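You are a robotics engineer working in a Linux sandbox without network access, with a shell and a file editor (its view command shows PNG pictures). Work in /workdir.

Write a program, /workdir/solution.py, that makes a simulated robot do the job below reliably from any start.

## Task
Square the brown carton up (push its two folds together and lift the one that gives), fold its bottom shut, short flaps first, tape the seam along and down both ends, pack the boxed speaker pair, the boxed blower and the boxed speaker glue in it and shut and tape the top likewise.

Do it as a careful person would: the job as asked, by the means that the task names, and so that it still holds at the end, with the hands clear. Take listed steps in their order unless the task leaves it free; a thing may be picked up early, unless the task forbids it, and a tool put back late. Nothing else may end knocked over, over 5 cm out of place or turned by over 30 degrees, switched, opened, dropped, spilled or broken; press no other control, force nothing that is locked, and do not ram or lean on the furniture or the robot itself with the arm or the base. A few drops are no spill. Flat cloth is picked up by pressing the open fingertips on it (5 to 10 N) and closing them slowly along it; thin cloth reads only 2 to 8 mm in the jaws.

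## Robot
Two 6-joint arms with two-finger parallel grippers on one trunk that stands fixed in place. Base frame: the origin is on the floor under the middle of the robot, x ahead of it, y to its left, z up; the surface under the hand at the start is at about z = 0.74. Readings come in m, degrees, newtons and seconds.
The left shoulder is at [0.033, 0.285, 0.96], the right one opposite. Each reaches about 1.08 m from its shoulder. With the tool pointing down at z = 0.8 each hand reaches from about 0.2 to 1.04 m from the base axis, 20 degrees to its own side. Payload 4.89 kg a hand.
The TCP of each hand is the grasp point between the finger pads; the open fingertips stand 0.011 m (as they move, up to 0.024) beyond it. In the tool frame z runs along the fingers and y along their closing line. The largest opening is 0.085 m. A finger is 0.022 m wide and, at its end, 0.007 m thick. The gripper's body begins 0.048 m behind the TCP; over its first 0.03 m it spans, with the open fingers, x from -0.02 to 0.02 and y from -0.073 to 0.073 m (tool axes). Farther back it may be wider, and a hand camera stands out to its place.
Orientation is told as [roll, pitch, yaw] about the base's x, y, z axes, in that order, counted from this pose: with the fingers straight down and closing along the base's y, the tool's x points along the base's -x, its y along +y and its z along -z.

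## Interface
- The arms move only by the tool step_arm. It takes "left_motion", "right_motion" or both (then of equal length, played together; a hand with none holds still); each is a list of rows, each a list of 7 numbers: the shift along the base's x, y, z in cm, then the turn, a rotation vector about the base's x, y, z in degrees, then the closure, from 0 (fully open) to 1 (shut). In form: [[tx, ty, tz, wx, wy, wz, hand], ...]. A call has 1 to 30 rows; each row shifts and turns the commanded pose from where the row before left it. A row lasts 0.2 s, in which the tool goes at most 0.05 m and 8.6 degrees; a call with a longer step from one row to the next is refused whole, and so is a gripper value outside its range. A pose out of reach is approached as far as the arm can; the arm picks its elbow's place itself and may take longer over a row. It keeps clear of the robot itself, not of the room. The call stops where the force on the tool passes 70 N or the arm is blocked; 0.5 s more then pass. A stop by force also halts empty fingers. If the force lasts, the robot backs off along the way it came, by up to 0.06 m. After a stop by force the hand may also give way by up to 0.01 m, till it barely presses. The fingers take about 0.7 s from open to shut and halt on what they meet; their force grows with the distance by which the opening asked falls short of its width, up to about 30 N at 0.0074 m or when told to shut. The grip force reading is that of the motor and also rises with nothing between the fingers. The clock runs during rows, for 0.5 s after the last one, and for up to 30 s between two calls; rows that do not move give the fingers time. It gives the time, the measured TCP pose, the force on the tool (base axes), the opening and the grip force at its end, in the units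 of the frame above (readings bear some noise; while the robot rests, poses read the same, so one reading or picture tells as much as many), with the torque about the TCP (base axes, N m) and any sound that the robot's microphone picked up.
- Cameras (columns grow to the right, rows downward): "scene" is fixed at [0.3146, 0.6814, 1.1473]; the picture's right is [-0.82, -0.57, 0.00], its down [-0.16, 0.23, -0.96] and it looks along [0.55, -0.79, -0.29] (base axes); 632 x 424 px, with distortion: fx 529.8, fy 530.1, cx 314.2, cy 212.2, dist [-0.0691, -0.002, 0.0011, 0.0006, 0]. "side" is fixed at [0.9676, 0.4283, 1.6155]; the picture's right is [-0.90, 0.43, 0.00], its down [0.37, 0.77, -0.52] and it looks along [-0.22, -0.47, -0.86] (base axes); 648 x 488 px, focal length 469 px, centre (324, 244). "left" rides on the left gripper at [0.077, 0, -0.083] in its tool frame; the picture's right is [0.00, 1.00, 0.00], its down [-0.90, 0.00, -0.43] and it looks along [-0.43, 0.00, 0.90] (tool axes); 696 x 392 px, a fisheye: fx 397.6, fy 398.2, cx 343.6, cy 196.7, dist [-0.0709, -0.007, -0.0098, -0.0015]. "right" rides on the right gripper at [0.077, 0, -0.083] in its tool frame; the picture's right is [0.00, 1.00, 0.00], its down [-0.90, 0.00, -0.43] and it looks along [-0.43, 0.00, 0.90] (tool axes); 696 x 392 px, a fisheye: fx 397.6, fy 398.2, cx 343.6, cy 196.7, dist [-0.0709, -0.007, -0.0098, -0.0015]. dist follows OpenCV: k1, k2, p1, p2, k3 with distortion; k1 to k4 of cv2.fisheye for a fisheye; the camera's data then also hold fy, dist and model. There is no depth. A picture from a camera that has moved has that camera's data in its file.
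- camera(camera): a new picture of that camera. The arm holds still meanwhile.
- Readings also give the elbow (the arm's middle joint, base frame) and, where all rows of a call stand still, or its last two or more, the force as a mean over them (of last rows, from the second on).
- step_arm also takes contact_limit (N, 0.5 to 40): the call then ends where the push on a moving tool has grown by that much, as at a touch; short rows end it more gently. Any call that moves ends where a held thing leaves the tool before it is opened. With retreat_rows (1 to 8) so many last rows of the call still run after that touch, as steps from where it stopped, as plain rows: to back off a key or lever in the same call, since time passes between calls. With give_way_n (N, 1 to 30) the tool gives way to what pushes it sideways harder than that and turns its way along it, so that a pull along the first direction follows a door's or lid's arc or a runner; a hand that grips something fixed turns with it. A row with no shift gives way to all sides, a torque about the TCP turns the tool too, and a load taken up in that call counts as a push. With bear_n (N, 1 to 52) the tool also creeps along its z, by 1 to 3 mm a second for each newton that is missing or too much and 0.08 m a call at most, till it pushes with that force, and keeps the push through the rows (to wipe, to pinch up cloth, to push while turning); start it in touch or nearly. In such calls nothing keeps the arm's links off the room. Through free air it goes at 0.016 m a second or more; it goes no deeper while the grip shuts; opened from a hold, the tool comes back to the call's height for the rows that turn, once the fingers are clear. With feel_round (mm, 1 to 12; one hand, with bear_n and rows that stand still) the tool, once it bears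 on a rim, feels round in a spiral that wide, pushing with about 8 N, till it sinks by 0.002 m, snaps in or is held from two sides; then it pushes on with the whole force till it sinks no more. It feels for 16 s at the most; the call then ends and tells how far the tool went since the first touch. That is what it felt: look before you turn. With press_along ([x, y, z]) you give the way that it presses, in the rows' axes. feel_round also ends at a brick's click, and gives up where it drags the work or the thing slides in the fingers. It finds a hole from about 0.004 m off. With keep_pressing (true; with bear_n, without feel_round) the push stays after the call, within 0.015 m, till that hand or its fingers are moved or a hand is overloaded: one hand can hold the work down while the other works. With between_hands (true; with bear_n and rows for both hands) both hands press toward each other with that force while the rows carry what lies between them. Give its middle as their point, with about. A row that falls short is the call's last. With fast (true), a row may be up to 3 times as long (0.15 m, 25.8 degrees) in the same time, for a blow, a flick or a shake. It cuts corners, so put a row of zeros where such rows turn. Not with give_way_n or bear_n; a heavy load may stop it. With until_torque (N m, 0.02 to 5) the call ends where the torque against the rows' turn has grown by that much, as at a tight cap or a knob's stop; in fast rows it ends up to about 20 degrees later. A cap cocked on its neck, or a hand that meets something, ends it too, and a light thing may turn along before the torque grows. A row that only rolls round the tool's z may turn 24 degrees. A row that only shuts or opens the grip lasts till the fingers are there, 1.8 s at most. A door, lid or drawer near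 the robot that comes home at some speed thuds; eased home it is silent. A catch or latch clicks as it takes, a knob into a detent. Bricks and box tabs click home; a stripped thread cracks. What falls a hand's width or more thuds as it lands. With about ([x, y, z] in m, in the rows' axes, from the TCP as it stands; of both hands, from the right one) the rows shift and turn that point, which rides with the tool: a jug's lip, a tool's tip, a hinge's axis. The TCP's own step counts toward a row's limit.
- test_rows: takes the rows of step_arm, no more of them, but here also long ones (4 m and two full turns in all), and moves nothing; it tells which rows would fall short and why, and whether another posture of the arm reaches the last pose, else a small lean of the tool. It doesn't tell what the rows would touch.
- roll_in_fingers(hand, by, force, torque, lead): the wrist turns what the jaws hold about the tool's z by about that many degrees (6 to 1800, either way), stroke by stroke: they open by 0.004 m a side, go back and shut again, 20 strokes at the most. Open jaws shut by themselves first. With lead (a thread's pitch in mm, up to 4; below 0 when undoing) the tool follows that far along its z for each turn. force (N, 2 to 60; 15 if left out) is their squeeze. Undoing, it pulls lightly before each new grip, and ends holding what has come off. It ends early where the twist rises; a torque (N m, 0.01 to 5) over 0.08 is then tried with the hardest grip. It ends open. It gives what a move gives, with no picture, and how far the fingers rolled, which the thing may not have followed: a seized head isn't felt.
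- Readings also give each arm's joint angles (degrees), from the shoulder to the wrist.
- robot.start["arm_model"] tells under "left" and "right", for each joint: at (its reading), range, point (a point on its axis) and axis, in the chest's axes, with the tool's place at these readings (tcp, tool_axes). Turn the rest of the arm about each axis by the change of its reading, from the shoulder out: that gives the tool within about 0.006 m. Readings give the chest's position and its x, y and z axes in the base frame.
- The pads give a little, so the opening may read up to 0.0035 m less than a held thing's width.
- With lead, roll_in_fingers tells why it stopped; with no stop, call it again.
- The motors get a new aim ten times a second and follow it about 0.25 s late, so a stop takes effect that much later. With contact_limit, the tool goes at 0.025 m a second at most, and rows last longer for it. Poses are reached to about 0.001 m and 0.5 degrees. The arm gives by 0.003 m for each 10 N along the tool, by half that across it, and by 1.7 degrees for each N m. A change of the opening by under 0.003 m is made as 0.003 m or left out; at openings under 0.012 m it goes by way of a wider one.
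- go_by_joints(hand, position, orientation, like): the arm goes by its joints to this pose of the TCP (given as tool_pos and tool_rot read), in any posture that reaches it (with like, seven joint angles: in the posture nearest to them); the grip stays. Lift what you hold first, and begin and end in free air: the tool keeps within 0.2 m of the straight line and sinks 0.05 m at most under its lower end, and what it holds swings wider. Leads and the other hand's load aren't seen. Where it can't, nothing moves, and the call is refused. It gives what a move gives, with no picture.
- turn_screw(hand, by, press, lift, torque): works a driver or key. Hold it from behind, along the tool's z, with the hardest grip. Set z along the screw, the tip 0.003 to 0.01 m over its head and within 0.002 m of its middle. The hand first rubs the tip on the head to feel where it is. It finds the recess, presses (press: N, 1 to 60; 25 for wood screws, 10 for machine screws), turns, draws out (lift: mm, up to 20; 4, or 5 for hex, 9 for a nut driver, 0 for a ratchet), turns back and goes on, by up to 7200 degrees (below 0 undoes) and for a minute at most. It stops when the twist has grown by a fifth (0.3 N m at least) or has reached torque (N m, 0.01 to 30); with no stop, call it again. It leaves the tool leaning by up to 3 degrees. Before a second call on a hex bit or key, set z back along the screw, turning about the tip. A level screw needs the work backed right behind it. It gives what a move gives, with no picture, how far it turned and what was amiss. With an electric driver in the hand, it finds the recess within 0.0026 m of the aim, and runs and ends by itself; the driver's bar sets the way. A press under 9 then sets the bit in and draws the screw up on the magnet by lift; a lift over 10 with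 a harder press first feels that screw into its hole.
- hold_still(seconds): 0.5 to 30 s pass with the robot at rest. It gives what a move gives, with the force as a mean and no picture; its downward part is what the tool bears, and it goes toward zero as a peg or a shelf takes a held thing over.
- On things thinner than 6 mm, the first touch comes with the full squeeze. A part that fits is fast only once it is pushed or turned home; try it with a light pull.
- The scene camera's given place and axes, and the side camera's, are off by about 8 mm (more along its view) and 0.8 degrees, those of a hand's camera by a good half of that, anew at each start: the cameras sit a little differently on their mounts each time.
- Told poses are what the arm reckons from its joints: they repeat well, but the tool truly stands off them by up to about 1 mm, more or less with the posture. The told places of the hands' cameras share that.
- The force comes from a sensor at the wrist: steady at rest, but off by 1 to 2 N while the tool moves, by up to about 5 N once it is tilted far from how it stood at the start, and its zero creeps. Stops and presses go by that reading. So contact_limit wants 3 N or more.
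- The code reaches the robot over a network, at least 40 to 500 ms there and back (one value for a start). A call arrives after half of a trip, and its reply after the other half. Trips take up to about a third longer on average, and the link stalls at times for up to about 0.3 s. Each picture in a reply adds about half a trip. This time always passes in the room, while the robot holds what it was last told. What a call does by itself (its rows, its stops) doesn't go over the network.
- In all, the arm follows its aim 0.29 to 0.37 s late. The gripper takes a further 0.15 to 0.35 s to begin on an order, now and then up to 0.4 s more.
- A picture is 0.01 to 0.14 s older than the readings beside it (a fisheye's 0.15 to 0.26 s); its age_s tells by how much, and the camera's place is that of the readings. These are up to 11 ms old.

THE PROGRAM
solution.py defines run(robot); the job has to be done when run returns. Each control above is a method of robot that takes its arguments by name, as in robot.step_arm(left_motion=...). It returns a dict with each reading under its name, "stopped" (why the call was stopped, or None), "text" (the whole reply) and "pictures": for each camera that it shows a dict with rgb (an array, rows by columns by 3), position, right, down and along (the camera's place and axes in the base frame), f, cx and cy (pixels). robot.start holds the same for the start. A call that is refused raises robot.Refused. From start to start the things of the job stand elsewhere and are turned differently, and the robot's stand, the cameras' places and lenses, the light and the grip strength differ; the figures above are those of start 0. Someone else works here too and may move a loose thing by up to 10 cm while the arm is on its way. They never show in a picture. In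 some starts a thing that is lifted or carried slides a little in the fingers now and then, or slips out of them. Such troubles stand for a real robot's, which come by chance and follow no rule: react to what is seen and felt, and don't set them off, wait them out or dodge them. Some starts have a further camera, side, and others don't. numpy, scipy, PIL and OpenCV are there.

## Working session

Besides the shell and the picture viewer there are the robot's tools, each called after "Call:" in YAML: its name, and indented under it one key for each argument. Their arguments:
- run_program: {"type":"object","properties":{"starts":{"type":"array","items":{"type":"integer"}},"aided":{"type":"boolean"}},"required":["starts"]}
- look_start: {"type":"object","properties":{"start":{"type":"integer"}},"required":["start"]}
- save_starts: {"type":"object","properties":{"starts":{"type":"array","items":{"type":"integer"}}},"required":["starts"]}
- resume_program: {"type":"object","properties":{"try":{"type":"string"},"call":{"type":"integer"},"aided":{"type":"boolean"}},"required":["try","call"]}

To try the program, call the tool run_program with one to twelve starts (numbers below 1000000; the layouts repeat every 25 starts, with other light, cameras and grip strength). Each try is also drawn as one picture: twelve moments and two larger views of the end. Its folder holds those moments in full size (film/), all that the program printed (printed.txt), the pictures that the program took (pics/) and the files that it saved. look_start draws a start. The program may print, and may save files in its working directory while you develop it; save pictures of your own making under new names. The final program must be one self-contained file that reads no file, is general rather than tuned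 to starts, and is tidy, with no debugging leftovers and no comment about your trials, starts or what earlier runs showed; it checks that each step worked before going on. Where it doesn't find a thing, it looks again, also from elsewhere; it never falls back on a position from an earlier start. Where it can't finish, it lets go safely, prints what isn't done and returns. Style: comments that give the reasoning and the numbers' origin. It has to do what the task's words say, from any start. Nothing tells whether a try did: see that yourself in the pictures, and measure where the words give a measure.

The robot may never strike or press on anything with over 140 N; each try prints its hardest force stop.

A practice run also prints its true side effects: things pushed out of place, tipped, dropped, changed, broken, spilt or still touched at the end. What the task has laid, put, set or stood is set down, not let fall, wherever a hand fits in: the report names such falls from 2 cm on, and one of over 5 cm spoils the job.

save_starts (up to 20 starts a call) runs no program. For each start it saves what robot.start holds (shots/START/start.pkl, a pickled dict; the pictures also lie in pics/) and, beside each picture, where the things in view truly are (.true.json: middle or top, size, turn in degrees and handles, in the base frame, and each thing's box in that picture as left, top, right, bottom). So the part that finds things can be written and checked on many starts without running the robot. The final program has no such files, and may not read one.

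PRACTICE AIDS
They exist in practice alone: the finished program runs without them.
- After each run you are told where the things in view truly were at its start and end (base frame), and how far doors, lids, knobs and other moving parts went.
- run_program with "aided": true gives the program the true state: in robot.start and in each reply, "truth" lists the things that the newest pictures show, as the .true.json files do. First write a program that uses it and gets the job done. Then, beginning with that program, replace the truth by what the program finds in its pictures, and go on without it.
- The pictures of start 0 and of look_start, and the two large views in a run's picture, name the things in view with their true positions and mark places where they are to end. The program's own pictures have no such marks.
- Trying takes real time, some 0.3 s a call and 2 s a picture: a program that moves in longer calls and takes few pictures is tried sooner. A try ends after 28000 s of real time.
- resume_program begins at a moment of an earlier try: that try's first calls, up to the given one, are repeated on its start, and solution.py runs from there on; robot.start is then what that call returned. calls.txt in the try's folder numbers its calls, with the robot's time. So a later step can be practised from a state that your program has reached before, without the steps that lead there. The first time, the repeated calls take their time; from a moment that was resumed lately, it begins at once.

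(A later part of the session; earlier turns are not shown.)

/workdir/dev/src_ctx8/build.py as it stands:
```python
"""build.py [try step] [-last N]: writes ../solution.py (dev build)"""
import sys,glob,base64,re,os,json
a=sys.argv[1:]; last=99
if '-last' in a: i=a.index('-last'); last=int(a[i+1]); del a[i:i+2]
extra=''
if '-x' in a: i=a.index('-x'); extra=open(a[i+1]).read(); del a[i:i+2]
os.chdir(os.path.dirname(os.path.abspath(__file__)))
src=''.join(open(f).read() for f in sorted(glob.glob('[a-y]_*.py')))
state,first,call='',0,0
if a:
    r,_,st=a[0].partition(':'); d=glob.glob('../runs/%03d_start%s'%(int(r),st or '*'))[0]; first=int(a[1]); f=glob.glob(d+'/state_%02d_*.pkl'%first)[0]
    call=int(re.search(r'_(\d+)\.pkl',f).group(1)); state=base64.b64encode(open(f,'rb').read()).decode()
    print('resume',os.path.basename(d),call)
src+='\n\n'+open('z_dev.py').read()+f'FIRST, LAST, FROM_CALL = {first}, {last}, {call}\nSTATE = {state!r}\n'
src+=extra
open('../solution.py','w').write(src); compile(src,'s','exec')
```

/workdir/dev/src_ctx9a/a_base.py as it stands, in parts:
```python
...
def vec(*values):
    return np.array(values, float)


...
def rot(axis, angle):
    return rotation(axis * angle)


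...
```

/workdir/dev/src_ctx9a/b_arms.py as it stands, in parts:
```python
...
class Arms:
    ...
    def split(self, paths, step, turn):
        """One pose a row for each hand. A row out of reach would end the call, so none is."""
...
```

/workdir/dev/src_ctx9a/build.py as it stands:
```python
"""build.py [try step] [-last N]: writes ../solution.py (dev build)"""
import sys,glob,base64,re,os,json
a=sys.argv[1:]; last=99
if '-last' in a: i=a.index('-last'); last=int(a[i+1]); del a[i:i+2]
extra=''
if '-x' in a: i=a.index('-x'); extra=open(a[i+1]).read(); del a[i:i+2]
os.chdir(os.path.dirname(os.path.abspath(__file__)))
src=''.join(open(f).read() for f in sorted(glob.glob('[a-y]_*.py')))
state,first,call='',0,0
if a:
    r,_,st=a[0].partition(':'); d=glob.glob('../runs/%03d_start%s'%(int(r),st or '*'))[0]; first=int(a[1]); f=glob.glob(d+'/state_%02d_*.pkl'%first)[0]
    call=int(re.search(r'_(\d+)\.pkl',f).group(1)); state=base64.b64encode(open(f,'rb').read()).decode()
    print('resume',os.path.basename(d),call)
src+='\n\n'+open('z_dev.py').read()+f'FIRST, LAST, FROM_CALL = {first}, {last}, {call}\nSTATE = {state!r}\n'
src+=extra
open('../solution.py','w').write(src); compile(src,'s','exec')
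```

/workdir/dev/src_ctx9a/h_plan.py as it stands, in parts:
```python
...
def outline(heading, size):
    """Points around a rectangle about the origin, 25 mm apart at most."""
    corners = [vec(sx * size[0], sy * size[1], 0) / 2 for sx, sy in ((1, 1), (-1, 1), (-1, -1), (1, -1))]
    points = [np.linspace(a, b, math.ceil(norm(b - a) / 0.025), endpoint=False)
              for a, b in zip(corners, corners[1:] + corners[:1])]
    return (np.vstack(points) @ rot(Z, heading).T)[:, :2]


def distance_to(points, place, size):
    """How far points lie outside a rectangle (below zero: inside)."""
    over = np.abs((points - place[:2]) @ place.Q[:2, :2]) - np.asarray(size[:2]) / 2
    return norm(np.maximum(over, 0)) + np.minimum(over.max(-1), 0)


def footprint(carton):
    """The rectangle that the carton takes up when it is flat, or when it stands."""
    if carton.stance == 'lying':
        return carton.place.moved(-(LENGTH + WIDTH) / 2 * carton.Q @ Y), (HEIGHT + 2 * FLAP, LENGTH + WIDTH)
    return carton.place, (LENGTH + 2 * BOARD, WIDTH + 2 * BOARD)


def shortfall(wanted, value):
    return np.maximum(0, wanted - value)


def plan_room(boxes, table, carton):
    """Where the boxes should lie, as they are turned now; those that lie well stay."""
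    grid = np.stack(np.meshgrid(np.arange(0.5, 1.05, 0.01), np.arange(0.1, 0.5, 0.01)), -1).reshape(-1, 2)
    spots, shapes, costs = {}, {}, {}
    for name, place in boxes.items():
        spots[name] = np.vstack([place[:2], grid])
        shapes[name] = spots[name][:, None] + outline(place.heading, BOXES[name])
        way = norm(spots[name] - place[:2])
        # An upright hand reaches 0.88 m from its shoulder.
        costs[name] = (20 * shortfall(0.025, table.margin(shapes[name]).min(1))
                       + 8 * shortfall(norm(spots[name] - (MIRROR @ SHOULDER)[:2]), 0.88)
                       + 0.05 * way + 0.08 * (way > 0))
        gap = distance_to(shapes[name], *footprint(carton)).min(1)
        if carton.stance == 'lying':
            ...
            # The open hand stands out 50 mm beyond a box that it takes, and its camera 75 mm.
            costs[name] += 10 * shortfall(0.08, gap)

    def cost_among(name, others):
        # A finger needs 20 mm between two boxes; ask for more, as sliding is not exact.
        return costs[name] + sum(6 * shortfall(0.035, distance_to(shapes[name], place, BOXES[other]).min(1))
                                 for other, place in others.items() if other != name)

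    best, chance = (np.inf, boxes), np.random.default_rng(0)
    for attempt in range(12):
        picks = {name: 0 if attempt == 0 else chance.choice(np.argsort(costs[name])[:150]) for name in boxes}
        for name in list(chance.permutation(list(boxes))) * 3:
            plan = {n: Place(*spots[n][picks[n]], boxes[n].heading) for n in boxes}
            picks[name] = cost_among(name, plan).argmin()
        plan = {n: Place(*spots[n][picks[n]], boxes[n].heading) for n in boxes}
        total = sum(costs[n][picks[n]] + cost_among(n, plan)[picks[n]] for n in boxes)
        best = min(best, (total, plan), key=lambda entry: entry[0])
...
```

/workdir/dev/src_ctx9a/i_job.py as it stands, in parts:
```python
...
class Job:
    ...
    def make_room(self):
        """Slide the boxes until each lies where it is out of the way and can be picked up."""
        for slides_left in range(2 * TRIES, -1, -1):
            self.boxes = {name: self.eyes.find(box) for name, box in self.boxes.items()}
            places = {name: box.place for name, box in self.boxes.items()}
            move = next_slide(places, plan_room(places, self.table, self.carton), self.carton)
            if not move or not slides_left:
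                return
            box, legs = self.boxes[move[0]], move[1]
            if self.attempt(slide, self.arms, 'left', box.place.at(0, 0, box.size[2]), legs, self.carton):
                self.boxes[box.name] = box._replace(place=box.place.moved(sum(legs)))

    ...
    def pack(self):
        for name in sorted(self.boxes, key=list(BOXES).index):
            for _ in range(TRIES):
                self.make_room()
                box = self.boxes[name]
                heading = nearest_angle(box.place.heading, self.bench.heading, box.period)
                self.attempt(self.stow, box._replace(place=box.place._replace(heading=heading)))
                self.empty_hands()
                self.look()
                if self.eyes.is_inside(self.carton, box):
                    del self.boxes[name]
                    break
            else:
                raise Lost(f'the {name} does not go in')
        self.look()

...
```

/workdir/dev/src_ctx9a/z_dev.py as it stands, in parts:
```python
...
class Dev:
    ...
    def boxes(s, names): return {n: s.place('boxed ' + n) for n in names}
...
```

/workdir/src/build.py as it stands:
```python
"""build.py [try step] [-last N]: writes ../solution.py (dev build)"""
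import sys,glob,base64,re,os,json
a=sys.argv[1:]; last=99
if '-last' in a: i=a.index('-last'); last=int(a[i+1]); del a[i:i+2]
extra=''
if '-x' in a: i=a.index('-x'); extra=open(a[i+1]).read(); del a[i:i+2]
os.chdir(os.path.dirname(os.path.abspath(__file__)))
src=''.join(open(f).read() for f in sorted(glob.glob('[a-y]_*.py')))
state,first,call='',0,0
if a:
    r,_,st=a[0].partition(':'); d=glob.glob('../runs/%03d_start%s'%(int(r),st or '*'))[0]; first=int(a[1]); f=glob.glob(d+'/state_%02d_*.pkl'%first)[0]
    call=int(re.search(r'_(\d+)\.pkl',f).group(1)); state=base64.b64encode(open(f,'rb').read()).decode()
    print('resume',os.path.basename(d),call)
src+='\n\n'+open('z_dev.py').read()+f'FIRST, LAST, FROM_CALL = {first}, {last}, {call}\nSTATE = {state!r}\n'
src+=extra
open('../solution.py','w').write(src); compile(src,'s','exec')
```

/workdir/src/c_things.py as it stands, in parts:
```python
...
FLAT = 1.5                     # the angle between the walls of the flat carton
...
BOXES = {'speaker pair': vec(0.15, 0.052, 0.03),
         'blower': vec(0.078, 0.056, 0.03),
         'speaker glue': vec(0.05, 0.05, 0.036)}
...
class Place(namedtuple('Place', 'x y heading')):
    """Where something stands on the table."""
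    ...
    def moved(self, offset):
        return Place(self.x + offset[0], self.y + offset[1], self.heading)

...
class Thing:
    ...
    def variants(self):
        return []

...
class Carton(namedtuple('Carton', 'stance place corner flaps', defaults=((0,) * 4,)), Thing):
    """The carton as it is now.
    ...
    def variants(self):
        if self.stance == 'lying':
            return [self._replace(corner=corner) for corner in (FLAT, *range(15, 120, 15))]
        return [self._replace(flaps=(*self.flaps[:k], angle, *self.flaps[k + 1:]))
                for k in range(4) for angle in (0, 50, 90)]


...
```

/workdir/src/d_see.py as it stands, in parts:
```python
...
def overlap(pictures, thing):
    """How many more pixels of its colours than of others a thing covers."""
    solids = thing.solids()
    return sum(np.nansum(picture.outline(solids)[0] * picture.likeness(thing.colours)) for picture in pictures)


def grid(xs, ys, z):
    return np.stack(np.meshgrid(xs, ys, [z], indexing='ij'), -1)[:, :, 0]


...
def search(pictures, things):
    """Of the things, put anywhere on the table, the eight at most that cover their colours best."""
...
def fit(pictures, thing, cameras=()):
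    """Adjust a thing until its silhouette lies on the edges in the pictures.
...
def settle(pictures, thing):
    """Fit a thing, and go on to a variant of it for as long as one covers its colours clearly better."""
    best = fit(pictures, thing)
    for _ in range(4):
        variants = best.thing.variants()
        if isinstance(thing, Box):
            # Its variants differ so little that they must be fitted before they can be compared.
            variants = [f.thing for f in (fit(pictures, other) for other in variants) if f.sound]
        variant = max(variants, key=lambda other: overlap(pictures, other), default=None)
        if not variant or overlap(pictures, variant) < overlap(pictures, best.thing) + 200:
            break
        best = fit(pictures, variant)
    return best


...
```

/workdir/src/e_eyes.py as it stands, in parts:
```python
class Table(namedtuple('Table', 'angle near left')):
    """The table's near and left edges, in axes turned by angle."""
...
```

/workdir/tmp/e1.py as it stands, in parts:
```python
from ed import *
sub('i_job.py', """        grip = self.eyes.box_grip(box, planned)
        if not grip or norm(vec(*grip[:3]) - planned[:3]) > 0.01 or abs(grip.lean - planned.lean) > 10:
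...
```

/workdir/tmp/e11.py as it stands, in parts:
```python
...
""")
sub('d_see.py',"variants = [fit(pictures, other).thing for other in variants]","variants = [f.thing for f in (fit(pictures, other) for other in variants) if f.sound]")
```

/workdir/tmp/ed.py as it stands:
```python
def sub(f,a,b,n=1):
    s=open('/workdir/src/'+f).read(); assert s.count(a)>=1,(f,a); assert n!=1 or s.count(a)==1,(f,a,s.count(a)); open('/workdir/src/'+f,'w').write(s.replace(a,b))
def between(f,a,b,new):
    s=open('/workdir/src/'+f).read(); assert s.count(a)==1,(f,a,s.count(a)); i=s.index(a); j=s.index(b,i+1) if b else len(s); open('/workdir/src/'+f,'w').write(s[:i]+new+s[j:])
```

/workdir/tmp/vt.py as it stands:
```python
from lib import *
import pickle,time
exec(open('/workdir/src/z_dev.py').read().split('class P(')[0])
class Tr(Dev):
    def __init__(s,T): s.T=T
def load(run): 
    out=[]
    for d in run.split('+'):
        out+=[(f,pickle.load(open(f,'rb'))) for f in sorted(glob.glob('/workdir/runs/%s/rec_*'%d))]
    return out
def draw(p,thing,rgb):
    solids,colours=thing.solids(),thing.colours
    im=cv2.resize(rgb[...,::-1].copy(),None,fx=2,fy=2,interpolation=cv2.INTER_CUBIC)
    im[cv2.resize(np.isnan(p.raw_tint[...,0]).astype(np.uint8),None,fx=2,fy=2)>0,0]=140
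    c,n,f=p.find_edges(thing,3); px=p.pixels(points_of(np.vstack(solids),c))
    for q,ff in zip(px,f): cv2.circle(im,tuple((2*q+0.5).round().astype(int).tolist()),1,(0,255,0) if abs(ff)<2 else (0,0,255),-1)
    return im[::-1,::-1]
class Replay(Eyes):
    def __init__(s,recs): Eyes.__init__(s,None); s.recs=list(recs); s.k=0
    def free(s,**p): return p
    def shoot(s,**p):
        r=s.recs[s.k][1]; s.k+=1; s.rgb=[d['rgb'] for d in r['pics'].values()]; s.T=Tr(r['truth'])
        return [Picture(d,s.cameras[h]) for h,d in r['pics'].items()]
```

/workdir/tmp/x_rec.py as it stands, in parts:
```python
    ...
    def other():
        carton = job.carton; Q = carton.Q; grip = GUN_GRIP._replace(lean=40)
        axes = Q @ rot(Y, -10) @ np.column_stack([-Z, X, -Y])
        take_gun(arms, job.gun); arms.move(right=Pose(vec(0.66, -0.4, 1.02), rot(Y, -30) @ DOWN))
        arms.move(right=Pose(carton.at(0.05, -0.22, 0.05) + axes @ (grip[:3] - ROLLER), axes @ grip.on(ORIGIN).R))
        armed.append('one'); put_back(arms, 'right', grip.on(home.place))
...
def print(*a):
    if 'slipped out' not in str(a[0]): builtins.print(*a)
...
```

```bash
cd /workdir/tmp; cat > e13.py <<'EOF'
from ed import *
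between('d_see.py',"    best = fit(pictures, thing)\n    for _ in range(4):","        if not variant or",
"""    best = fit(pictures, thing)
    if isinstance(thing, Box):
        # Its variants differ so little that they must be fitted before they can be compared.
        fits = [fit(pictures, variant) for variant in best.thing.variants()]
        return max(best, *fits, key=lambda other: other.points * overlap(pictures, other.thing))
    for _ in range(4):
        variant = max(best.thing.variants(), key=lambda other: overlap(pictures, other), default=None)
""")
sub('i_job.py',"""                    del self.boxes[name]
                    break
""","""                    del self.boxes[name]
                    break
                self.boxes[name] = box._replace(dropped=True)
""")
EOF
python e13.py; cd ..; python src/build.py; cat runs/074_start74/trace.txt | awk '$1>54 && $1<232' | grep slide | cut -c1-170 | tail -32
```

```text
57 slide:1310<act:1954 L p[0.815,0.09,0.787] F[0,0,1] w0.000 C[0.704,-0.16,0.742] y-90 t0 a2 b0/-0/0/0 t0/0/0/-0  
84 alone:258<slide:1308 L p[0.714,0.08,0.948] F[1,0,0] w0.000 R p[0.6,-0.5,1.1] F[1,0,0] w0.085 C[0.704,-0.16,0.742] y-90 t0 a2 b0/-0/0/0 t0/0/0/-0  
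85 slide:1309<act:1954 L p[0.715,0.08,0.822] F[1,0,0] w0.000 C[0.704,-0.16,0.742] y-90 t0 a2 b0/-0/0/0 t0/0/0/-0  
86 slide:1310<act:1954 L p[0.715,0.079,0.796] F[1,0,1] w0.000 C[0.704,-0.16,0.742] y-90 t0 a2 b0/-0/0/0 t0/0/0/-0 stopped in row 9 (left hand): the force on the tool chan
87 slide:1318<act:1954 L p[0.748,0.132,0.796] F[-1,-4,7] w0.000 C[0.704,-0.16,0.742] y-90 t0 a2 b0/-0/0/0 t0/0/0/-0  
88 slide:1318<act:1954 L p[0.782,0.186,0.796] F[-1,-4,8] w0.000 C[0.704,-0.16,0.742] y-90 t0 a2 b0/-0/0/0 t0/0/0/-0  
89 slide:1320<act:1954 L p[0.783,0.188,0.812] F[1,0,0] w0.000 C[0.704,-0.16,0.742] y-90 t0 a2 b0/-0/0/0 t0/0/0/-0  
90 slide:1321<act:1954 L p[0.782,0.188,0.932] F[1,0,0] w0.000 C[0.704,-0.16,0.742] y-90 t0 a2 b0/-0/0/0 t0/0/0/-0  
109 alone:258<slide:1308 L p[0.781,0.004,0.953] F[2,0,0] w0.000 R p[0.6,-0.501,1.1] F[1,0,0] w0.085 C[0.704,-0.16,0.742] y-90 t0 a2 b0/-0/0/0 t0/0/0/-0  
110 slide:1309<act:1954 L p[0.782,0.004,0.828] F[2,-1,0] w0.000 C[0.704,-0.16,0.742] y-90 t0 a2 b0/-0/0/0 t0/0/0/-0  
111 slide:1310<act:1954 L p[0.782,0.004,0.802] F[1,0,1] w0.000 C[0.704,-0.16,0.742] y-90 t0 a2 b0/-0/0/0 t0/0/0/-0 stopped in row 9 (left hand): the force on the tool cha
112 slide:1318<act:1954 L p[0.838,0.089,0.802] F[-1,-3,7] w0.000 C[0.704,-0.16,0.742] y-90 t0 a2 b0/-0/0/0 t0/0/0/-0  
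113 slide:1318<act:1954 L p[0.893,0.176,0.802] F[-1,-3,7] w0.000 C[0.704,-0.16,0.742] y-90 t0 a2 b0/-0/0/0 t0/0/0/-0  
114 slide:1320<act:1954 L p[0.893,0.177,0.818] F[1,-1,0] w0.000 C[0.704,-0.16,0.742] y-90 t0 a2 b0/-0/0/0 t0/0/0/-0  
115 slide:1321<act:1954 L p[0.893,0.177,0.937] F[1,0,0] w0.000 C[0.704,-0.16,0.742] y-90 t0 a2 b0/-0/0/0 t0/0/0/-0  
134 alone:258<slide:1308 L p[0.936,-0.045,0.948] F[0,0,0] w0.000 R p[0.6,-0.5,1.1] F[0,0,0] w0.085 C[0.704,-0.16,0.742] y-90 t0 a2 b0/-0/0/0 t0/0/0/-0  
135 slide:1309<act:1954 L p[0.944,-0.049,0.824] F[1,-1,0] w0.000 C[0.704,-0.16,0.742] y-90 t0 a2 b0/-0/0/0 t0/0/0/-0  
136 slide:1310<act:1954 L p[0.944,-0.049,0.797] F[2,-1,2] w0.000 C[0.704,-0.16,0.742] y-90 t0 a2 b0/-0/0/0 t0/0/0/-0 stopped in row 9 (left hand): the force on the tool c
137 slide:1318<act:1954 L p[0.854,-0.003,0.796] F[3,-2,6] w0.000 C[0.702,-0.16,0.742] y-89 t0 a2 b0/-0/0/0 t0/0/0/-0  
138 slide:1318<act:1954 L p[0.763,0.044,0.796] F[4,-2,7] w0.000 C[0.664,-0.168,0.742] y-71 t0 a2 b0/-0/0/0 t0/0/0/-0  
139 slide:1318<act:1954 L p[0.672,0.091,0.796] F[3,-3,7] w0.000 C[0.656,-0.171,0.742] y-67 t0 a2 b0/-0/0/0 t0/0/0/-0  
140 slide:1318<act:1954 L p[0.671,0.16,0.796] F[1,-3,6] w0.000 C[0.656,-0.171,0.742] y-67 t0 a2 b0/-0/0/0 t0/0/0/-0  
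141 slide:1318<act:1954 L p[0.671,0.23,0.796] F[1,-4,7] w0.000 C[0.656,-0.171,0.742] y-67 t0 a2 b0/-0/0/0 t0/0/0/-0  
142 slide:1320<act:1954 L p[0.671,0.23,0.813] F[1,-1,-1] w0.000 C[0.656,-0.171,0.742] y-67 t0 a2 b0/-0/0/0 t0/0/0/-0  
143 slide:1321<act:1954 L p[0.671,0.231,0.934] F[1,-1,0] w0.000 C[0.656,-0.171,0.742] y-67 t0 a2 b0/-0/0/0 t0/0/0/-0  
162 alone:258<slide:1308 L p[0.783,0.185,0.947] F[1,0,0] w0.000 R p[0.6,-0.501,1.1] F[0,0,-1] w0.085 C[0.656,-0.171,0.742] y-67 t0 a2 b0/-0/0/0 t0/0/0/-0  
163 slide:1309<act:1954 L p[0.782,0.185,0.822] F[0,0,1] w0.000 C[0.656,-0.171,0.742] y-67 t0 a2 b0/-0/0/0 t0/0/0/-0  
164 slide:1310<act:1954 L p[0.783,0.185,0.796] F[1,-1,1] w0.000 C[0.656,-0.171,0.742] y-67 t0 a2 b0/-0/0/0 t0/0/0/-0 stopped in row 9 (left hand): the force on the tool c
165 slide:1318<act:1954 L p[0.793,0.215,0.796] F[0,-3,6] w0.000 C[0.656,-0.171,0.742] y-67 t0 a2 b0/-0/0/0 t0/0/0/-0  
166 slide:1318<act:1954 L p[0.804,0.248,0.796] F[0,-3,6] w0.000 C[0.656,-0.171,0.742] y-67 t0 a2 b0/-0/0/0 t0/0/0/-0  
167 slide:1320<act:1954 L p[0.803,0.249,0.812] F[1,-1,0] w0.000 C[0.656,-0.171,0.742] y-67 t0 a2 b0/-0/0/0 t0/0/0/-0  
168 slide:1321<act:1954 L p[0.803,0.248,0.932] F[0,0,0] w0.000 C[0.656,-0.171,0.742] y-67 t0 a2 b0/-0/0/0 t0/0/0/-0  
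```

```bash
cd /workdir/tmp; cat plan.py | head -30; ls ../shots | tr '\n' ' '; ls ../shots/21 ../shots/21/* | head -20; cat t1.py | head -20
```

```text
exec(open('dev/lib1.py').read()); exec(open('dev/cam.py').read())
tiles=[]; res=0.004; W,H=340,250
for i in range(25):
    s=pickle.load(open(f'shots/{i}/start.pkl','rb')); ims=[]
    o=A(1.35,0.5,0.745)
    ii,jj=np.meshgrid(np.arange(W),np.arange(H)); P=o+res*(ii[...,None]*-Y+jj[...,None]*-X)
    best=np.zeros((H,W,3),np.uint8); sc=np.full((H,W),-1.0)
    for n,p in s['pictures'].items():
        c=Cam(p); im=c.plan(o,-Y,-X,W,H,res); q=c.px(P); h,w=c.rgb.shape[:2]
        d=(P-c.o); d/=np.linalg.norm(d,axis=2)[...,None]
        ok=(q[...,0]>2)&(q[...,0]<w-3)&(q[...,1]>2)&(q[...,1]<h-3)&(d@c.M[:,2]>0.4)
        f=im.astype(float); v=(f[...,0]-f[...,2])/(f.sum(2)+40)
        k=np.where(ok,0.2+np.abs(cv2.GaussianBlur(v,(0,0),1.5))+0.03*(-d[...,2]),-1)
        best[k>sc]=im[k>sc]; sc=np.maximum(sc,k)
    im=best[:,:,::-1].copy()
    for g in (0.6,0.8,1.0): cv2.line(im,(0,int((1.35-g)/res)),(W,int((1.35-g)/res)),(255,255,255))
    for g in (0,-0.5): cv2.line(im,(int((0.5-g)/res),0),(int((0.5-g)/res),H),(255,255,255))
    cv2.putText(im,str(i),(3,18),0,0.7,(0,255,255),2); tiles.append(im)
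cv2.imwrite('tmp/v.png',np.vstack([np.hstack(tiles[r*5:r*5+5]) for r in range(5)]))
0 1 10 11 12 13 14 15 16 17 18 19 2 20 21 22 23 24 3 4 5 6 7 8 9 ../shots/21/start.pkl

../shots/21:
pics
start.pkl

../shots/21/pics:
000_left.json
000_left.png
000_left.true.json
000_right.json
000_right.png
000_right.true.json
000_scene.json
000_scene.png
000_scene.true.json
000_side.json
000_side.png
000_side.true.json
from vt import *
import sys
for run in sys.argv[1:]:
    E=Replay(load(run)); t=time.time()
    table,c,g,bs=E.survey(); T=E.T
    def err(a,b,per): return '%.1f %.1f %.1f'%((a[0]-b[0])*1e3,(a[1]-b[1])*1e3,nearest_angle(a[2]-b[2],0,per))
    print(run,'%.1fs'%(time.time()-t),table,'| C',err(c.place,T.carton('lying',0).place,360),'| G',err(g.place,T.gun(),360),*['| '+err(b.place,T.place('boxed '+b.name),b.period) for b in bs])
```

```bash
cd /workdir/tmp; cat > e14.py <<'EOF'
from ed import *
between('h_plan.py',"def next_slide(",None,'''def freest_way(name, goal, boxes, carton):
    """How much a box rubs on other things at best on a way with one bend, and the legs of that way."""
    place, options = boxes[name], []
    x, y = vec(*goal[:2]) - place[:2]
    others = [footprint(carton)] + [(boxes[other], BOXES[other]) for other in boxes if other != name]
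    for bend in ((x / 2, y / 2), (0, y), (x, 0), (x / 2, y), (x, y / 2)):
        way = np.vstack([np.linspace((0, 0), bend, 12), np.linspace(bend, (x, y), 12)])
        swept = place[:2] + way[:, None] + outline(place.heading, BOXES[name])
        rub = sum(shortfall(0.01, distance_to(swept, *other).min(1)).sum() for other in others)
        legs = [vec(*bend, 0), vec(x - bend[0], y - bend[1], 0)]
        options.append((rub + 0.01 * sum(map(norm, legs)), legs))
    return min(options, key=lambda option: option[0])


def next_slide(boxes, plan, carton):
    """The box to slide first, so that none gets in another's way, and the legs of its way."""
    options = []
    for order in itertools.permutations(name for name in boxes if boxes[name] != plan[name]):
        ways = [freest_way(name, plan[name], {**boxes, **{n: plan[n] for n in order[:k]}}, carton)
                for k, name in enumerate(order)]
        if ways:
            options.append((sum(rub for rub, _ in ways), order[0], ways[0][1]))
    return min(options, key=lambda option: option[0])[1:] if options else None


''')
EOF
cat > t18.py <<'EOF'
from lib import *
import json,re
tables={}
for f in glob.glob('/workdir/runs/*/printed.txt'):
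    m=re.search(r'table \((\S+) (\S+) (\S+)\)',open(f).read())
    if m: tables[int(f.split('start')[1].split('/')[0])%25]=Table(*map(float,m.groups()))
for s in range(25):
    T={}
    for f in glob.glob('/workdir/shots/%d/pics/*.true.json'%s):
        d=json.load(open(f)); d=d if isinstance(d,list) else d.get('things',d)
        for t in d: T[t['name']]=t
    try:
        boxes={n:Place(*T['boxed '+n]['centre'][:2],T['boxed '+n]['yaw']) for n in BOXES}
        c=T['brown carton']; h=c['yaw']+90; carton=Carton('lying',Place(*(vec(*c['centre'])+rot(Z,h)@Y*0.11)[:2],h),FLAT)
    except KeyError as e: print(s,'missing',e); continue
    table=tables.get(s); out=[]
    if not table: print(s,'no table'); continue
    for _ in range(8):
        plan=plan_room(boxes,table,carton); mv=next_slide(boxes,plan,carton)
        if not mv: break
        n,legs=mv; pl=boxes[n]; way=np.vstack([np.linspace(0*legs[0],legs[0],30),np.linspace(legs[0],sum(legs),30)])[:,:2]
        swept=pl[:2]+way[:,None]+outline(pl.heading,BOXES[n])
        deep=min(distance_to(swept,*o).min() for o in [footprint(carton)]+[(boxes[o],BOXES[o]) for o in boxes if o!=n])
        out.append('%s%s'%(n[-4:],'!%.0f'%(-1e3*deep) if deep<0 else '')); boxes[n]=pl.moved(sum(legs))
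    print(s,*out,end=' | ')
EOF
python t18.py; echo; echo; python e14.py; python t18.py
```

```text
0 pair glue ower | 1 pair ower glue | 2 glue pair ower | 3 ower glue pair | 4 ower glue pair | 5 pair ower glue | 6 pair | 7 pair glue | 8 pair glue | 9 pair glue | 10 pair glue ower | 11 ower pair glue | 12 ower pair glue | 13 pair ower glue!25 | 14 pair ower | 15 pair glue ower | 16 glue ower!24 | 17 ower glue pair | 18 glue pair ower | 19 ower pair glue | 20 ower glue pair | 21 no table
22 pair glue ower | 23 ower pair glue | 24 glue ower pair!8 | 

0 pair ower glue | 1 pair ower glue | 2 pair glue ower | 3 pair ower glue | 4 pair ower glue | 5 pair ower glue | 6 pair | 7 pair glue | 8 pair glue | 9 pair glue | 10 ower pair glue | 11 pair ower glue | 12 ower pair glue | 13 pair ower glue!25 | 14 pair ower | 15 pair ower glue | 16 ower!24 glue | 17 pair ower glue | 18 pair glue ower | 19 pair ower glue | 20 pair ower glue | 21 no table
22 pair ower glue | 23 pair ower glue | 24 pair glue ower | 
```

```bash
cd /workdir/tmp; sed -e 's/for s in range(25):/for s in (13,16):/' -e "s/    for _ in range(8):/    print(table,footprint(carton),boxes,plan_room(boxes,table,carton))\n    for _ in range(8):/" -e "s/        out.append(/        print(n,legs,[round(distance_to(swept,*o).min(),3) for o in [footprint(carton)]+[(boxes[o],BOXES[o]) for o in boxes if o!=n]]);out.append(/" t18.py > t19.py; python t19.py | sed 's/np.float64//g'
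```

```text
Table(angle=0.0, near=0.6, left=0.44) (Place(x=(0.823152072373873), y=(-0.1809002925959068), heading=-33.0), (0.254, 0.37)) {'speaker pair': Place(x=0.707, y=0.127, heading=3.0), 'blower': Place(x=0.909, y=0.116, heading=96.0), 'speaker glue': Place(x=0.7, y=0.013, heading=72.0)} {'speaker pair': Place(x=(0.7100000000000002), y=(0.17999999999999997), heading=3.0), 'blower': Place(x=(0.9100000000000004), y=(0.19999999999999996), heading=96.0), 'speaker glue': Place(x=(0.7000000000000002), y=(0.2799999999999999), heading=72.0)}
speaker pair [array([0.0015, 0.0265, 0.    ]), array([0.0015, 0.0265, 0.    ])] [(0.07), (0.091), (0.055)]
blower [array([0.0005, 0.042 , 0.    ]), array([0.0005, 0.042 , 0.    ])] [(0.063), (0.091), (0.16)]
speaker glue [array([0.   , 0.267, 0.   ]), array([0., 0., 0.])] [(0.051), (-0.025), (0.147)]
13 pair ower glue!25 | Table(angle=0.0, near=0.64, left=0.44) (Place(x=(0.8614176115842868), y=(-0.23991389316994877), heading=19.0), (0.254, 0.37)) {'speaker pair': Place(x=0.901, y=0.224, heading=-165.0), 'blower': Place(x=0.92, y=0.055, heading=114.0), 'speaker glue': Place(x=0.721, y=0.075, heading=-150.0)} {'speaker pair': Place(x=(0.901), y=(0.224), heading=-165.0), 'blower': Place(x=(0.8200000000000003), y=(0.30999999999999994), heading=114.0), 'speaker glue': Place(x=(0.7200000000000002), y=(0.18999999999999995), heading=-150.0)}
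blower [array([-0.1,  0. ,  0. ]), array([0.   , 0.255, 0.   ])] [(0.033), (-0.024), (0.027)]
speaker glue [array([-0.0005,  0.0575,  0.    ]), array([-0.0005,  0.0575,  0.    ])] [(0.129), (0.078), (0.09)]
16 ower!24 glue | 
```

```bash
cd /workdir/tmp; cat > e15.py <<'EOF'
from ed import *
sub('h_plan.py','''def plan_room(boxes, table, carton):
    """Where the boxes should lie, as they are turned now; those that lie well stay."""''','''def arrangements(boxes, table, carton):
    """Some good plans of where the boxes should lie, each with its cost. Those that lie well stay."""''')
between('h_plan.py',"    best, chance = (np.inf, boxes)","def freest_way",'''    def plan():
        return {name: Place(*spots[name][picks[name]], boxes[name].heading) for name in boxes}

    # From where they are, and from random spots, each box in turn takes its best place among the others.
    chance = np.random.default_rng(0)
    for attempt in range(16):
        picks = {name: 0 if attempt == 0 else chance.choice(np.argsort(costs[name])[:150]) for name in boxes}
        for name in list(chance.permutation(list(boxes))) * 3:
            picks[name] = cost_among(name, plan()).argmin()
        yield sum(costs[name][picks[name]] + cost_among(name, plan())[picks[name]] for name in boxes), plan()


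''')
between('h_plan.py',"def next_slide(",None,'''def next_slide(boxes, table, carton):
    """The box to slide first, so that none gets in another's way, and the legs of its way; or None."""
    options = []
    for cost, plan in arrangements(boxes, table, carton):
        for order in itertools.permutations(name for name in boxes if boxes[name] != plan[name]):
            ways = [freest_way(name, plan[name], {**boxes, **{n: plan[n] for n in order[:k]}}, carton)
                    for k, name in enumerate(order)]
            options.append((cost + sum(rub for rub, _ in ways), (order[0], ways[0][1]) if order else None))
    return min(options, key=lambda option: option[0])[1]


''')
sub('h_plan.py',"    grid = np.stack(np.meshgrid(np.arange(0.5, 1.05, 0.01), np.arange(0.1, 0.5, 0.01)), -1).reshape(-1, 2)\n","    anywhere = grid(np.arange(0.5, 1.05, 0.01), np.arange(0.1, 0.5, 0.01), 0).reshape(-1, 3)[:, :2]\n")
sub('h_plan.py',"np.vstack([place[:2], grid])","np.vstack([place[:2], anywhere])")
sub('i_job.py',"""            places = {name: box.place for name, box in self.boxes.items()}
            move = next_slide(places, plan_room(places, self.table, self.carton), self.carton)
""","""            move = next_slide({name: box.place for name, box in self.boxes.items()}, self.table, self.carton)
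""")
EOF
python e15.py; sed -i 's/plan=plan_room(boxes,table,carton); mv=next_slide(boxes,plan,carton)/mv=next_slide(boxes,table,carton)/' t18.py; time python t18.py
```

```text
0 pair ower glue | 1 pair ower glue | 2 pair glue ower | 3 pair ower glue | 4 pair ower glue | 5 pair ower glue | 6 pair | 7 pair glue | 8 pair glue | 9 pair glue | 10 ower pair glue | 11 pair ower glue | 12 pair ower glue | 13 pair ower glue | 14 pair ower | 15 pair ower glue | 16 glue ower | 17 pair ower glue | 18 pair glue ower | 19 pair ower glue | 20 pair ower glue | 21 no table
22 pair ower glue | 23 pair ower glue | 24 pair glue ower | 
real	1m28.506s
user	1m19.944s
sys	0m8.739s
```

Call:
look_start:
  start: 21

```text
clock: 0.0
left_tool_pos: [0.5484, 0.1136, 0.9828]
left_tool_rot: [0.0, 0.0, -0.1]
left_wrist_force: [0.0, 0.0, 0.0]
left_wrist_torque: [0.0, 0.0, 0.0]
left_width: 0.0853
left_grasp_force: 0.1
left_joint angles: [18.7, 13.3, 0.0, 99.0, 112.3, 90.0, 18.6]
left_elbow: [0.1511, 0.382, 1.3739]
right_tool_pos: [0.6345, -0.3958, 1.012]
right_tool_rot: [0.0, -0.1, -0.1]
right_wrist_force: [0.0, 0.0, 0.0]
right_wrist_torque: [0.0, 0.0, 0.0]
right_width: 0.0853
right_grasp_force: 0.1
right_joint angles: [-11.1, 11.7, 0.0, 96.4, 108.2, 90.0, -11.0]
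right_elbow: [0.146, -0.4298, 1.3762]
chest position: [-0.0, -0.0001, 0.96]
chest axes: [[1.0, -0.0002, 0.0], [0.0002, 1.0, 0.0], [0.0, 0.0, 1.0]]
pictures: runs/076_start21/pics/000_scene.png, runs/076_start21/pics/000_right.png, runs/076_start21/pics/000_left.png, runs/076_start21/pics/000_side.png
```

```bash
cd /workdir; python src/build.py; cat src/f_fold.py
```

```text
# ---------------------------------------------------------------------------------------------
# Handling the carton
# ---------------------------------------------------------------------------------------------

def fold_finger(place, hand, y, z, lean=0):
    """A shut hand beside the lying carton, with the edge of its tips at y and its camera outward."""
    s = SIDE[hand]
    return tips(place.at(0, y, z), place.Q @ rot(X, -s * lean) @ rot(Z, -90 * s) @ DOWN, 0.0, -0.011)


def open_up(arms, place, goal):
    """Push the flat carton's folds together, bring it to goal, and lift the right fold."""
    flat = LENGTH + WIDTH

    def fingers(place, gap, z=0.001):
        return {'left': fold_finger(place, 'left', gap, z), 'right': fold_finger(place, 'right', -flat - gap, z)}

    arms.both(fingers(place, 0.009, 0.12), fingers(place, 0.009, 0.05))
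    zero = arms.force('left') - arms.force('right')
    arms.both(fingers(place, 0.009), step=0.005, contact_limit=6)
    if max(arms.aim[hand].p[2] - fingers(place, 0)[hand].p[2] for hand in HANDS) > 0.003:
        raise Trouble('a finger came down on something beside the folds')
    arms.both(fingers(place, 0.002), step=0.003)
    gap = arms.squeeze(lambda gap: fingers(place, gap), 0.002, place.Q @ Y, 12, zero)
    arms.both(*[fingers(place.toward(goal, k), gap, 0.002) for k in np.linspace(0, 1, 9)],
              fingers(goal, gap), step=0.012, turn=3)
    # Friction at the fingertip has to raise the fold, so the push must be firm.
    arms.squeeze(lambda gap: fingers(goal, gap), gap, goal.Q @ Y, 42, zero)
    arms.shift('right', 0.02 * Z, step=0.002)

    def under_fold(angle):
        """The right finger against the rising fold, 6 mm above its tip and 2 mm into it."""
        return fold_finger(goal, 'right', -LENGTH - WIDTH * cos(angle) - BOARD * sin(angle) + 0.002,
                           BOARD + WIDTH * sin(angle) - BOARD * cos(angle) - 0.006)

    arms.move(fold_finger(goal, 'left', -0.002, 0.001)._replace(rows=4), under_fold(18)._replace(rows=4))
    arms.move(right=[under_fold(angle) for angle in range(25, 61, 7)], step=0.01)
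    arms.move(left=fold_finger(goal, 'left', -0.005, 0.014, 35), step=0.01, turn=4)
    # Card springs back by about half, so 100 degrees leave it standing at about 50.
    arms.move(right=[under_fold(angle) for angle in (*range(65, 101, 5), *range(90, 39, -10))], step=0.01)
    arms.move(Pose(arms.aim['left'].p + goal.Q @ vec(0, 0.04, 0.06)),
              Pose(arms.aim['right'].p + goal.Q @ vec(0, -0.06, 0.08)), step=0.02)


def overbend(arms, carton, furthest):
    """Push the lying carton past square, so that it springs back to square.

    The right hand takes the upper right edge between its tips, which also keeps the carton down.
    """
    place, width = carton.place, 0.03

    def cradle(angle, depth=0.0):
        R = rot(X, min(50, 90 - angle / 2)) @ DOWN
        downward, normal = -R[:, 1], vec(0, -sin(angle), -cos(angle))
        # One tip lies on the top wall; slide it along until the other lies on the side wall.
        along = (BOARD - width * (downward @ normal) - BOARD * normal[2]) / normal[1]
        upper = vec(0, -LENGTH - WIDTH * cos(angle) + along, 2 * BOARD + WIDTH * sin(angle))
        return tips(place.at(*(upper + downward * width / 2 + R[:, 2] * depth)), place.Q @ R, width)

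    now = carton.corner
    stop = fold_finger(place, 'left', 0.002 - 0.01 / math.tan(math.radians(now)), 0.016, 35)
    arms.move([fold_finger(place, 'left', 0.06, 0.14, 35), fold_finger(place, 'left', 0.02, 0.04, 35), stop],
              [raised(cradle(now, -0.09), 0.05), cradle(now, -0.07), cradle(now, -0.02)], step=0.025)
    arms.move(right=cradle(now), step=0.005)
    arms.move(right=[cradle(angle) for angle in np.linspace(now, 95, 8)] + [cradle(102, 0.002)], step=0.01)
    arms.shift('left', place.Q @ vec(0, 0.13, 0.1), step=0.02)
    arms.move(right=[cradle(angle, 0.002) for angle in np.linspace(102, furthest, 5)], step=0.006)
    arms.move(right=[cradle(angle, 0.001) for angle in np.linspace(furthest, 90, 6)]
              + [cradle(85, -0.003), cradle(80, -0.003), cradle(75, -0.05)], step=0.01)


def move_carton(arms, carton, goal, goal_height, clear, tip=90):
    """Take the carton between both hands and tip it by that angle away from the robot.

    Its middle goes to goal by way of the height clear. Each hand touches with both tips, 60 mm
    apart, which keeps it from swinging.
    """
    start, start_height, half = carton.place, carton.waist, FLANK + BOARD / 2
    if carton.stance == 'lying':
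        start = Place(*start.at(0, -LENGTH / 2 - WIDTH / 2 * cos(carton.corner), 0)[:2], start.heading)
        half = END + BOARD / 2

    def finger(hand, pitch, place, z, gap):
        R = place.Q @ rot(Y, -pitch) @ rot(X, -40 * SIDE[hand]) @ rot(Z, -90 * SIDE[hand]) @ DOWN
        return tips(place.at(0, SIDE[hand] * (half + gap), z), R, 0.06, -0.011)

    # The further a hand leans back at first, the less it has to reach beyond the carton in the end.
    pitches = {hand: next((pitch for pitch in range(2 * tip // 3, 86, 5)
                           if span(hand, finger(hand, pitch - tip, goal, goal_height, 0)) < STRETCH - 0.005), None)
               for hand in HANDS}
    if None in pitches.values():
        raise Lost('the table is too far off to turn the carton on it')

    def hands(place, z, share, gap):
        return {hand: finger(hand, pitches[hand] - tip * share, place, z, gap) for hand in HANDS}

    arms.both(hands(start, start_height + 0.12, 0, 0.06), hands(start, start_height, 0, 0.025))
    zero = arms.force('left') - arms.force('right')
    arms.both(hands(start, start_height, 0, 0.001), step=0.005)
    # 9 N carry its 1 N with much to spare and do not bend the walls.
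    gap = arms.squeeze(lambda gap: hands(start, start_height, 0, gap), 0.001, start.Q @ Y, 9, zero)
    arms.both(hands(start, clear, 0, gap), step=0.02)
    arms.both(*[hands(start.toward(goal, k), clear, k, gap) for k in np.linspace(0, 1, 16)])
    arms.both(hands(goal, goal_height + 0.01, 1, gap), step=0.015)
    arms.both(hands(goal, goal_height - 0.002, 1, gap), step=0.004)
    arms.both(hands(goal, goal_height - 0.002, 1, 0.012), step=0.005)
    arms.both(hands(goal, goal_height + 0.03, 0.8, 0.035), hands(goal, goal_height + 0.12, 0.3, 0.07))


def swivel(arms, carton, goal):
    """Pinch both raised short flaps and set the carton down at goal. This keeps it square."""
    def hands(share, z, width, rows=1):
        now = carton._replace(place=carton.place.toward(goal, share))
        poses = {}
        for hand, s in SIDE.items():
            R = now.Q @ rot(X, 0 if s > 0 else 15) @ rot(Z, 90) @ DOWN
            poses[hand] = tips(now.at(-s * END, 0, z), R, 0.03)._replace(width=width, rows=rows)
        return poses

    arms.both(hands(0, 0.115, 0.04), hands(0, 0.095, 0.04))
    if arms.both(hands(0, 0.04, 0.04), step=0.005, contact_limit=6):
        raise Trouble('a finger came down on a flap')
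    arms.both(hands(0, 0.04, 0.0, 6))
    if not all(0.0005 < arms.opening(hand) < 0.008 for hand in HANDS):
        raise Trouble('a short flap is not between the fingers')
    arms.both(*[hands(k, 0.044, 0.0) for k in np.linspace(0, 1, 15)], hands(1, 0.04, 0.0))
    arms.both(hands(1, 0.04, 0.03, 4), hands(1, 0.105, 0.03), step=0.02)


def bend_short_flaps(arms, carton):
    """Fold both short flaps in at once, so that the pushes cancel and the light carton stays put."""
    def hands(angle, gap=0.0, up=0.0):
        poses = {}
        for hand, s in SIDE.items():
            # Leaning apart keeps the wrists clear of each other.
            ahead = -10 if s > 0 else 10 * min(1, angle / 60)
            R = carton.Q @ rot(X, -15 * s) @ rot(Y, ahead) @ rot(Z, 90 * s) @ DOWN
            off = BOARD / 2 + gap + 0.007 * cos(angle) + 0.004 * sin(angle)
            x, z = END - 0.052 * sin(angle) + off * cos(angle), 0.052 * cos(angle) + off * sin(angle)
            poses[hand] = tips(carton.at(-s * x, -s * 0.009, z - TUCK + up), R, 0.0)
        return poses

    arms.both(hands(0, 0.015, 0.06))
    if arms.both(hands(0, 0.015), step=0.005, contact_limit=6):
        raise Trouble('a finger came down on a flap')
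    arms.both(*[hands(angle) for angle in range(0, 101, 10)], step=0.008)
    arms.both(hands(90), hands(75), hands(60), hands(45), hands(45, up=0.07), step=0.015)


def crease_near_flap(arms, carton):
    """Pinch the near flap flat against its wall. Only from that far does it spring back to level."""
    R = carton.Q @ rot(Z, 90) @ DOWN

    def astride(width, z, outside=0.005, rows=1):
        return tips(carton.at(-END - BOARD / 2 - outside + width / 2, 0, z), R, width)._replace(rows=rows)

    arms.move(left=[astride(0.048, 0.11), astride(0.048, 0.06)])
    if arms.move(left=astride(0.048, -0.032), step=0.005, contact_limit=12):
        raise Trouble('a finger came down on the rim')
    arms.move(left=[astride(0.03, -0.032, 0, 4), astride(0.01, -0.032, 0, 8)])
    arms.move(left=astride(0.058, -0.032, rows=5))
    arms.move(left=astride(0.058, 0.1), step=0.02)


def fold_long_flaps(arms, carton):
    """Hold the far flap down and fold the long flaps over it, the left one first.

    The hand that is not folding presses on the carton, which would otherwise slide away.
    """
    Q = carton.Q

    def on_far_flap(z, width=0.036):
        """One tip on the far rim and the other, a little lower, on the flap."""
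        return tips(carton.at(END - 0.023, -0.022, z - TUCK), Q @ rot(X, 5) @ rot(Y, -3) @ rot(Z, 90) @ DOWN, width)

    def on_long_flap(hand, angle, gap=0.0, up=0.0):
        s = SIDE[hand]
        R = Q @ rot(Y, -20 if s > 0 else 0) @ rot(X, -s * (30 if s > 0 else 35)) @ DOWN
        off = BOARD / 2 + gap + 0.006 * cos(angle) + 0.004 * sin(angle)
        y, z = FLANK - 0.056 * sin(angle) + off * cos(angle), 0.056 * cos(angle) + off * sin(angle)
        return tips(carton.at(0.04, s * y, z + up), R, 0.0)

    def fold(hand):
        arms.one(hand, on_long_flap(hand, 0, 0.03, 0.06), on_long_flap(hand, 0, 0.012), step=0.025)
        zero = arms.force(hand)
        if arms.one(hand, *[on_long_flap(hand, angle) for angle in range(0, 86, 5)], step=0.005, contact_limit=12):
            raise Trouble(f'the {hand} flap is caught on a short flap')
        return zero

    arms.move(right=[on_far_flap(0.11), on_far_flap(0.07)])
    zero = arms.force('right')
    arms.move(right=on_far_flap(0.004), step=0.008)
    arms.press('right', -Z, 18, zero)
    arms.press('left', -Z, 15, fold('left'))
    arms.move(right=[on_far_flap(0.01, 0.04), on_far_flap(0.11, 0.04)], step=0.015)
    arms.press('right', -Z, 10, fold('right'))
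    arms.both(*[{hand: on_long_flap(hand, angle, up=up) for hand in HANDS}
                for angle, up in ((80, 0), (65, 0), (50, 0), (35, 0), (35, 0.06))], step=0.012)
```

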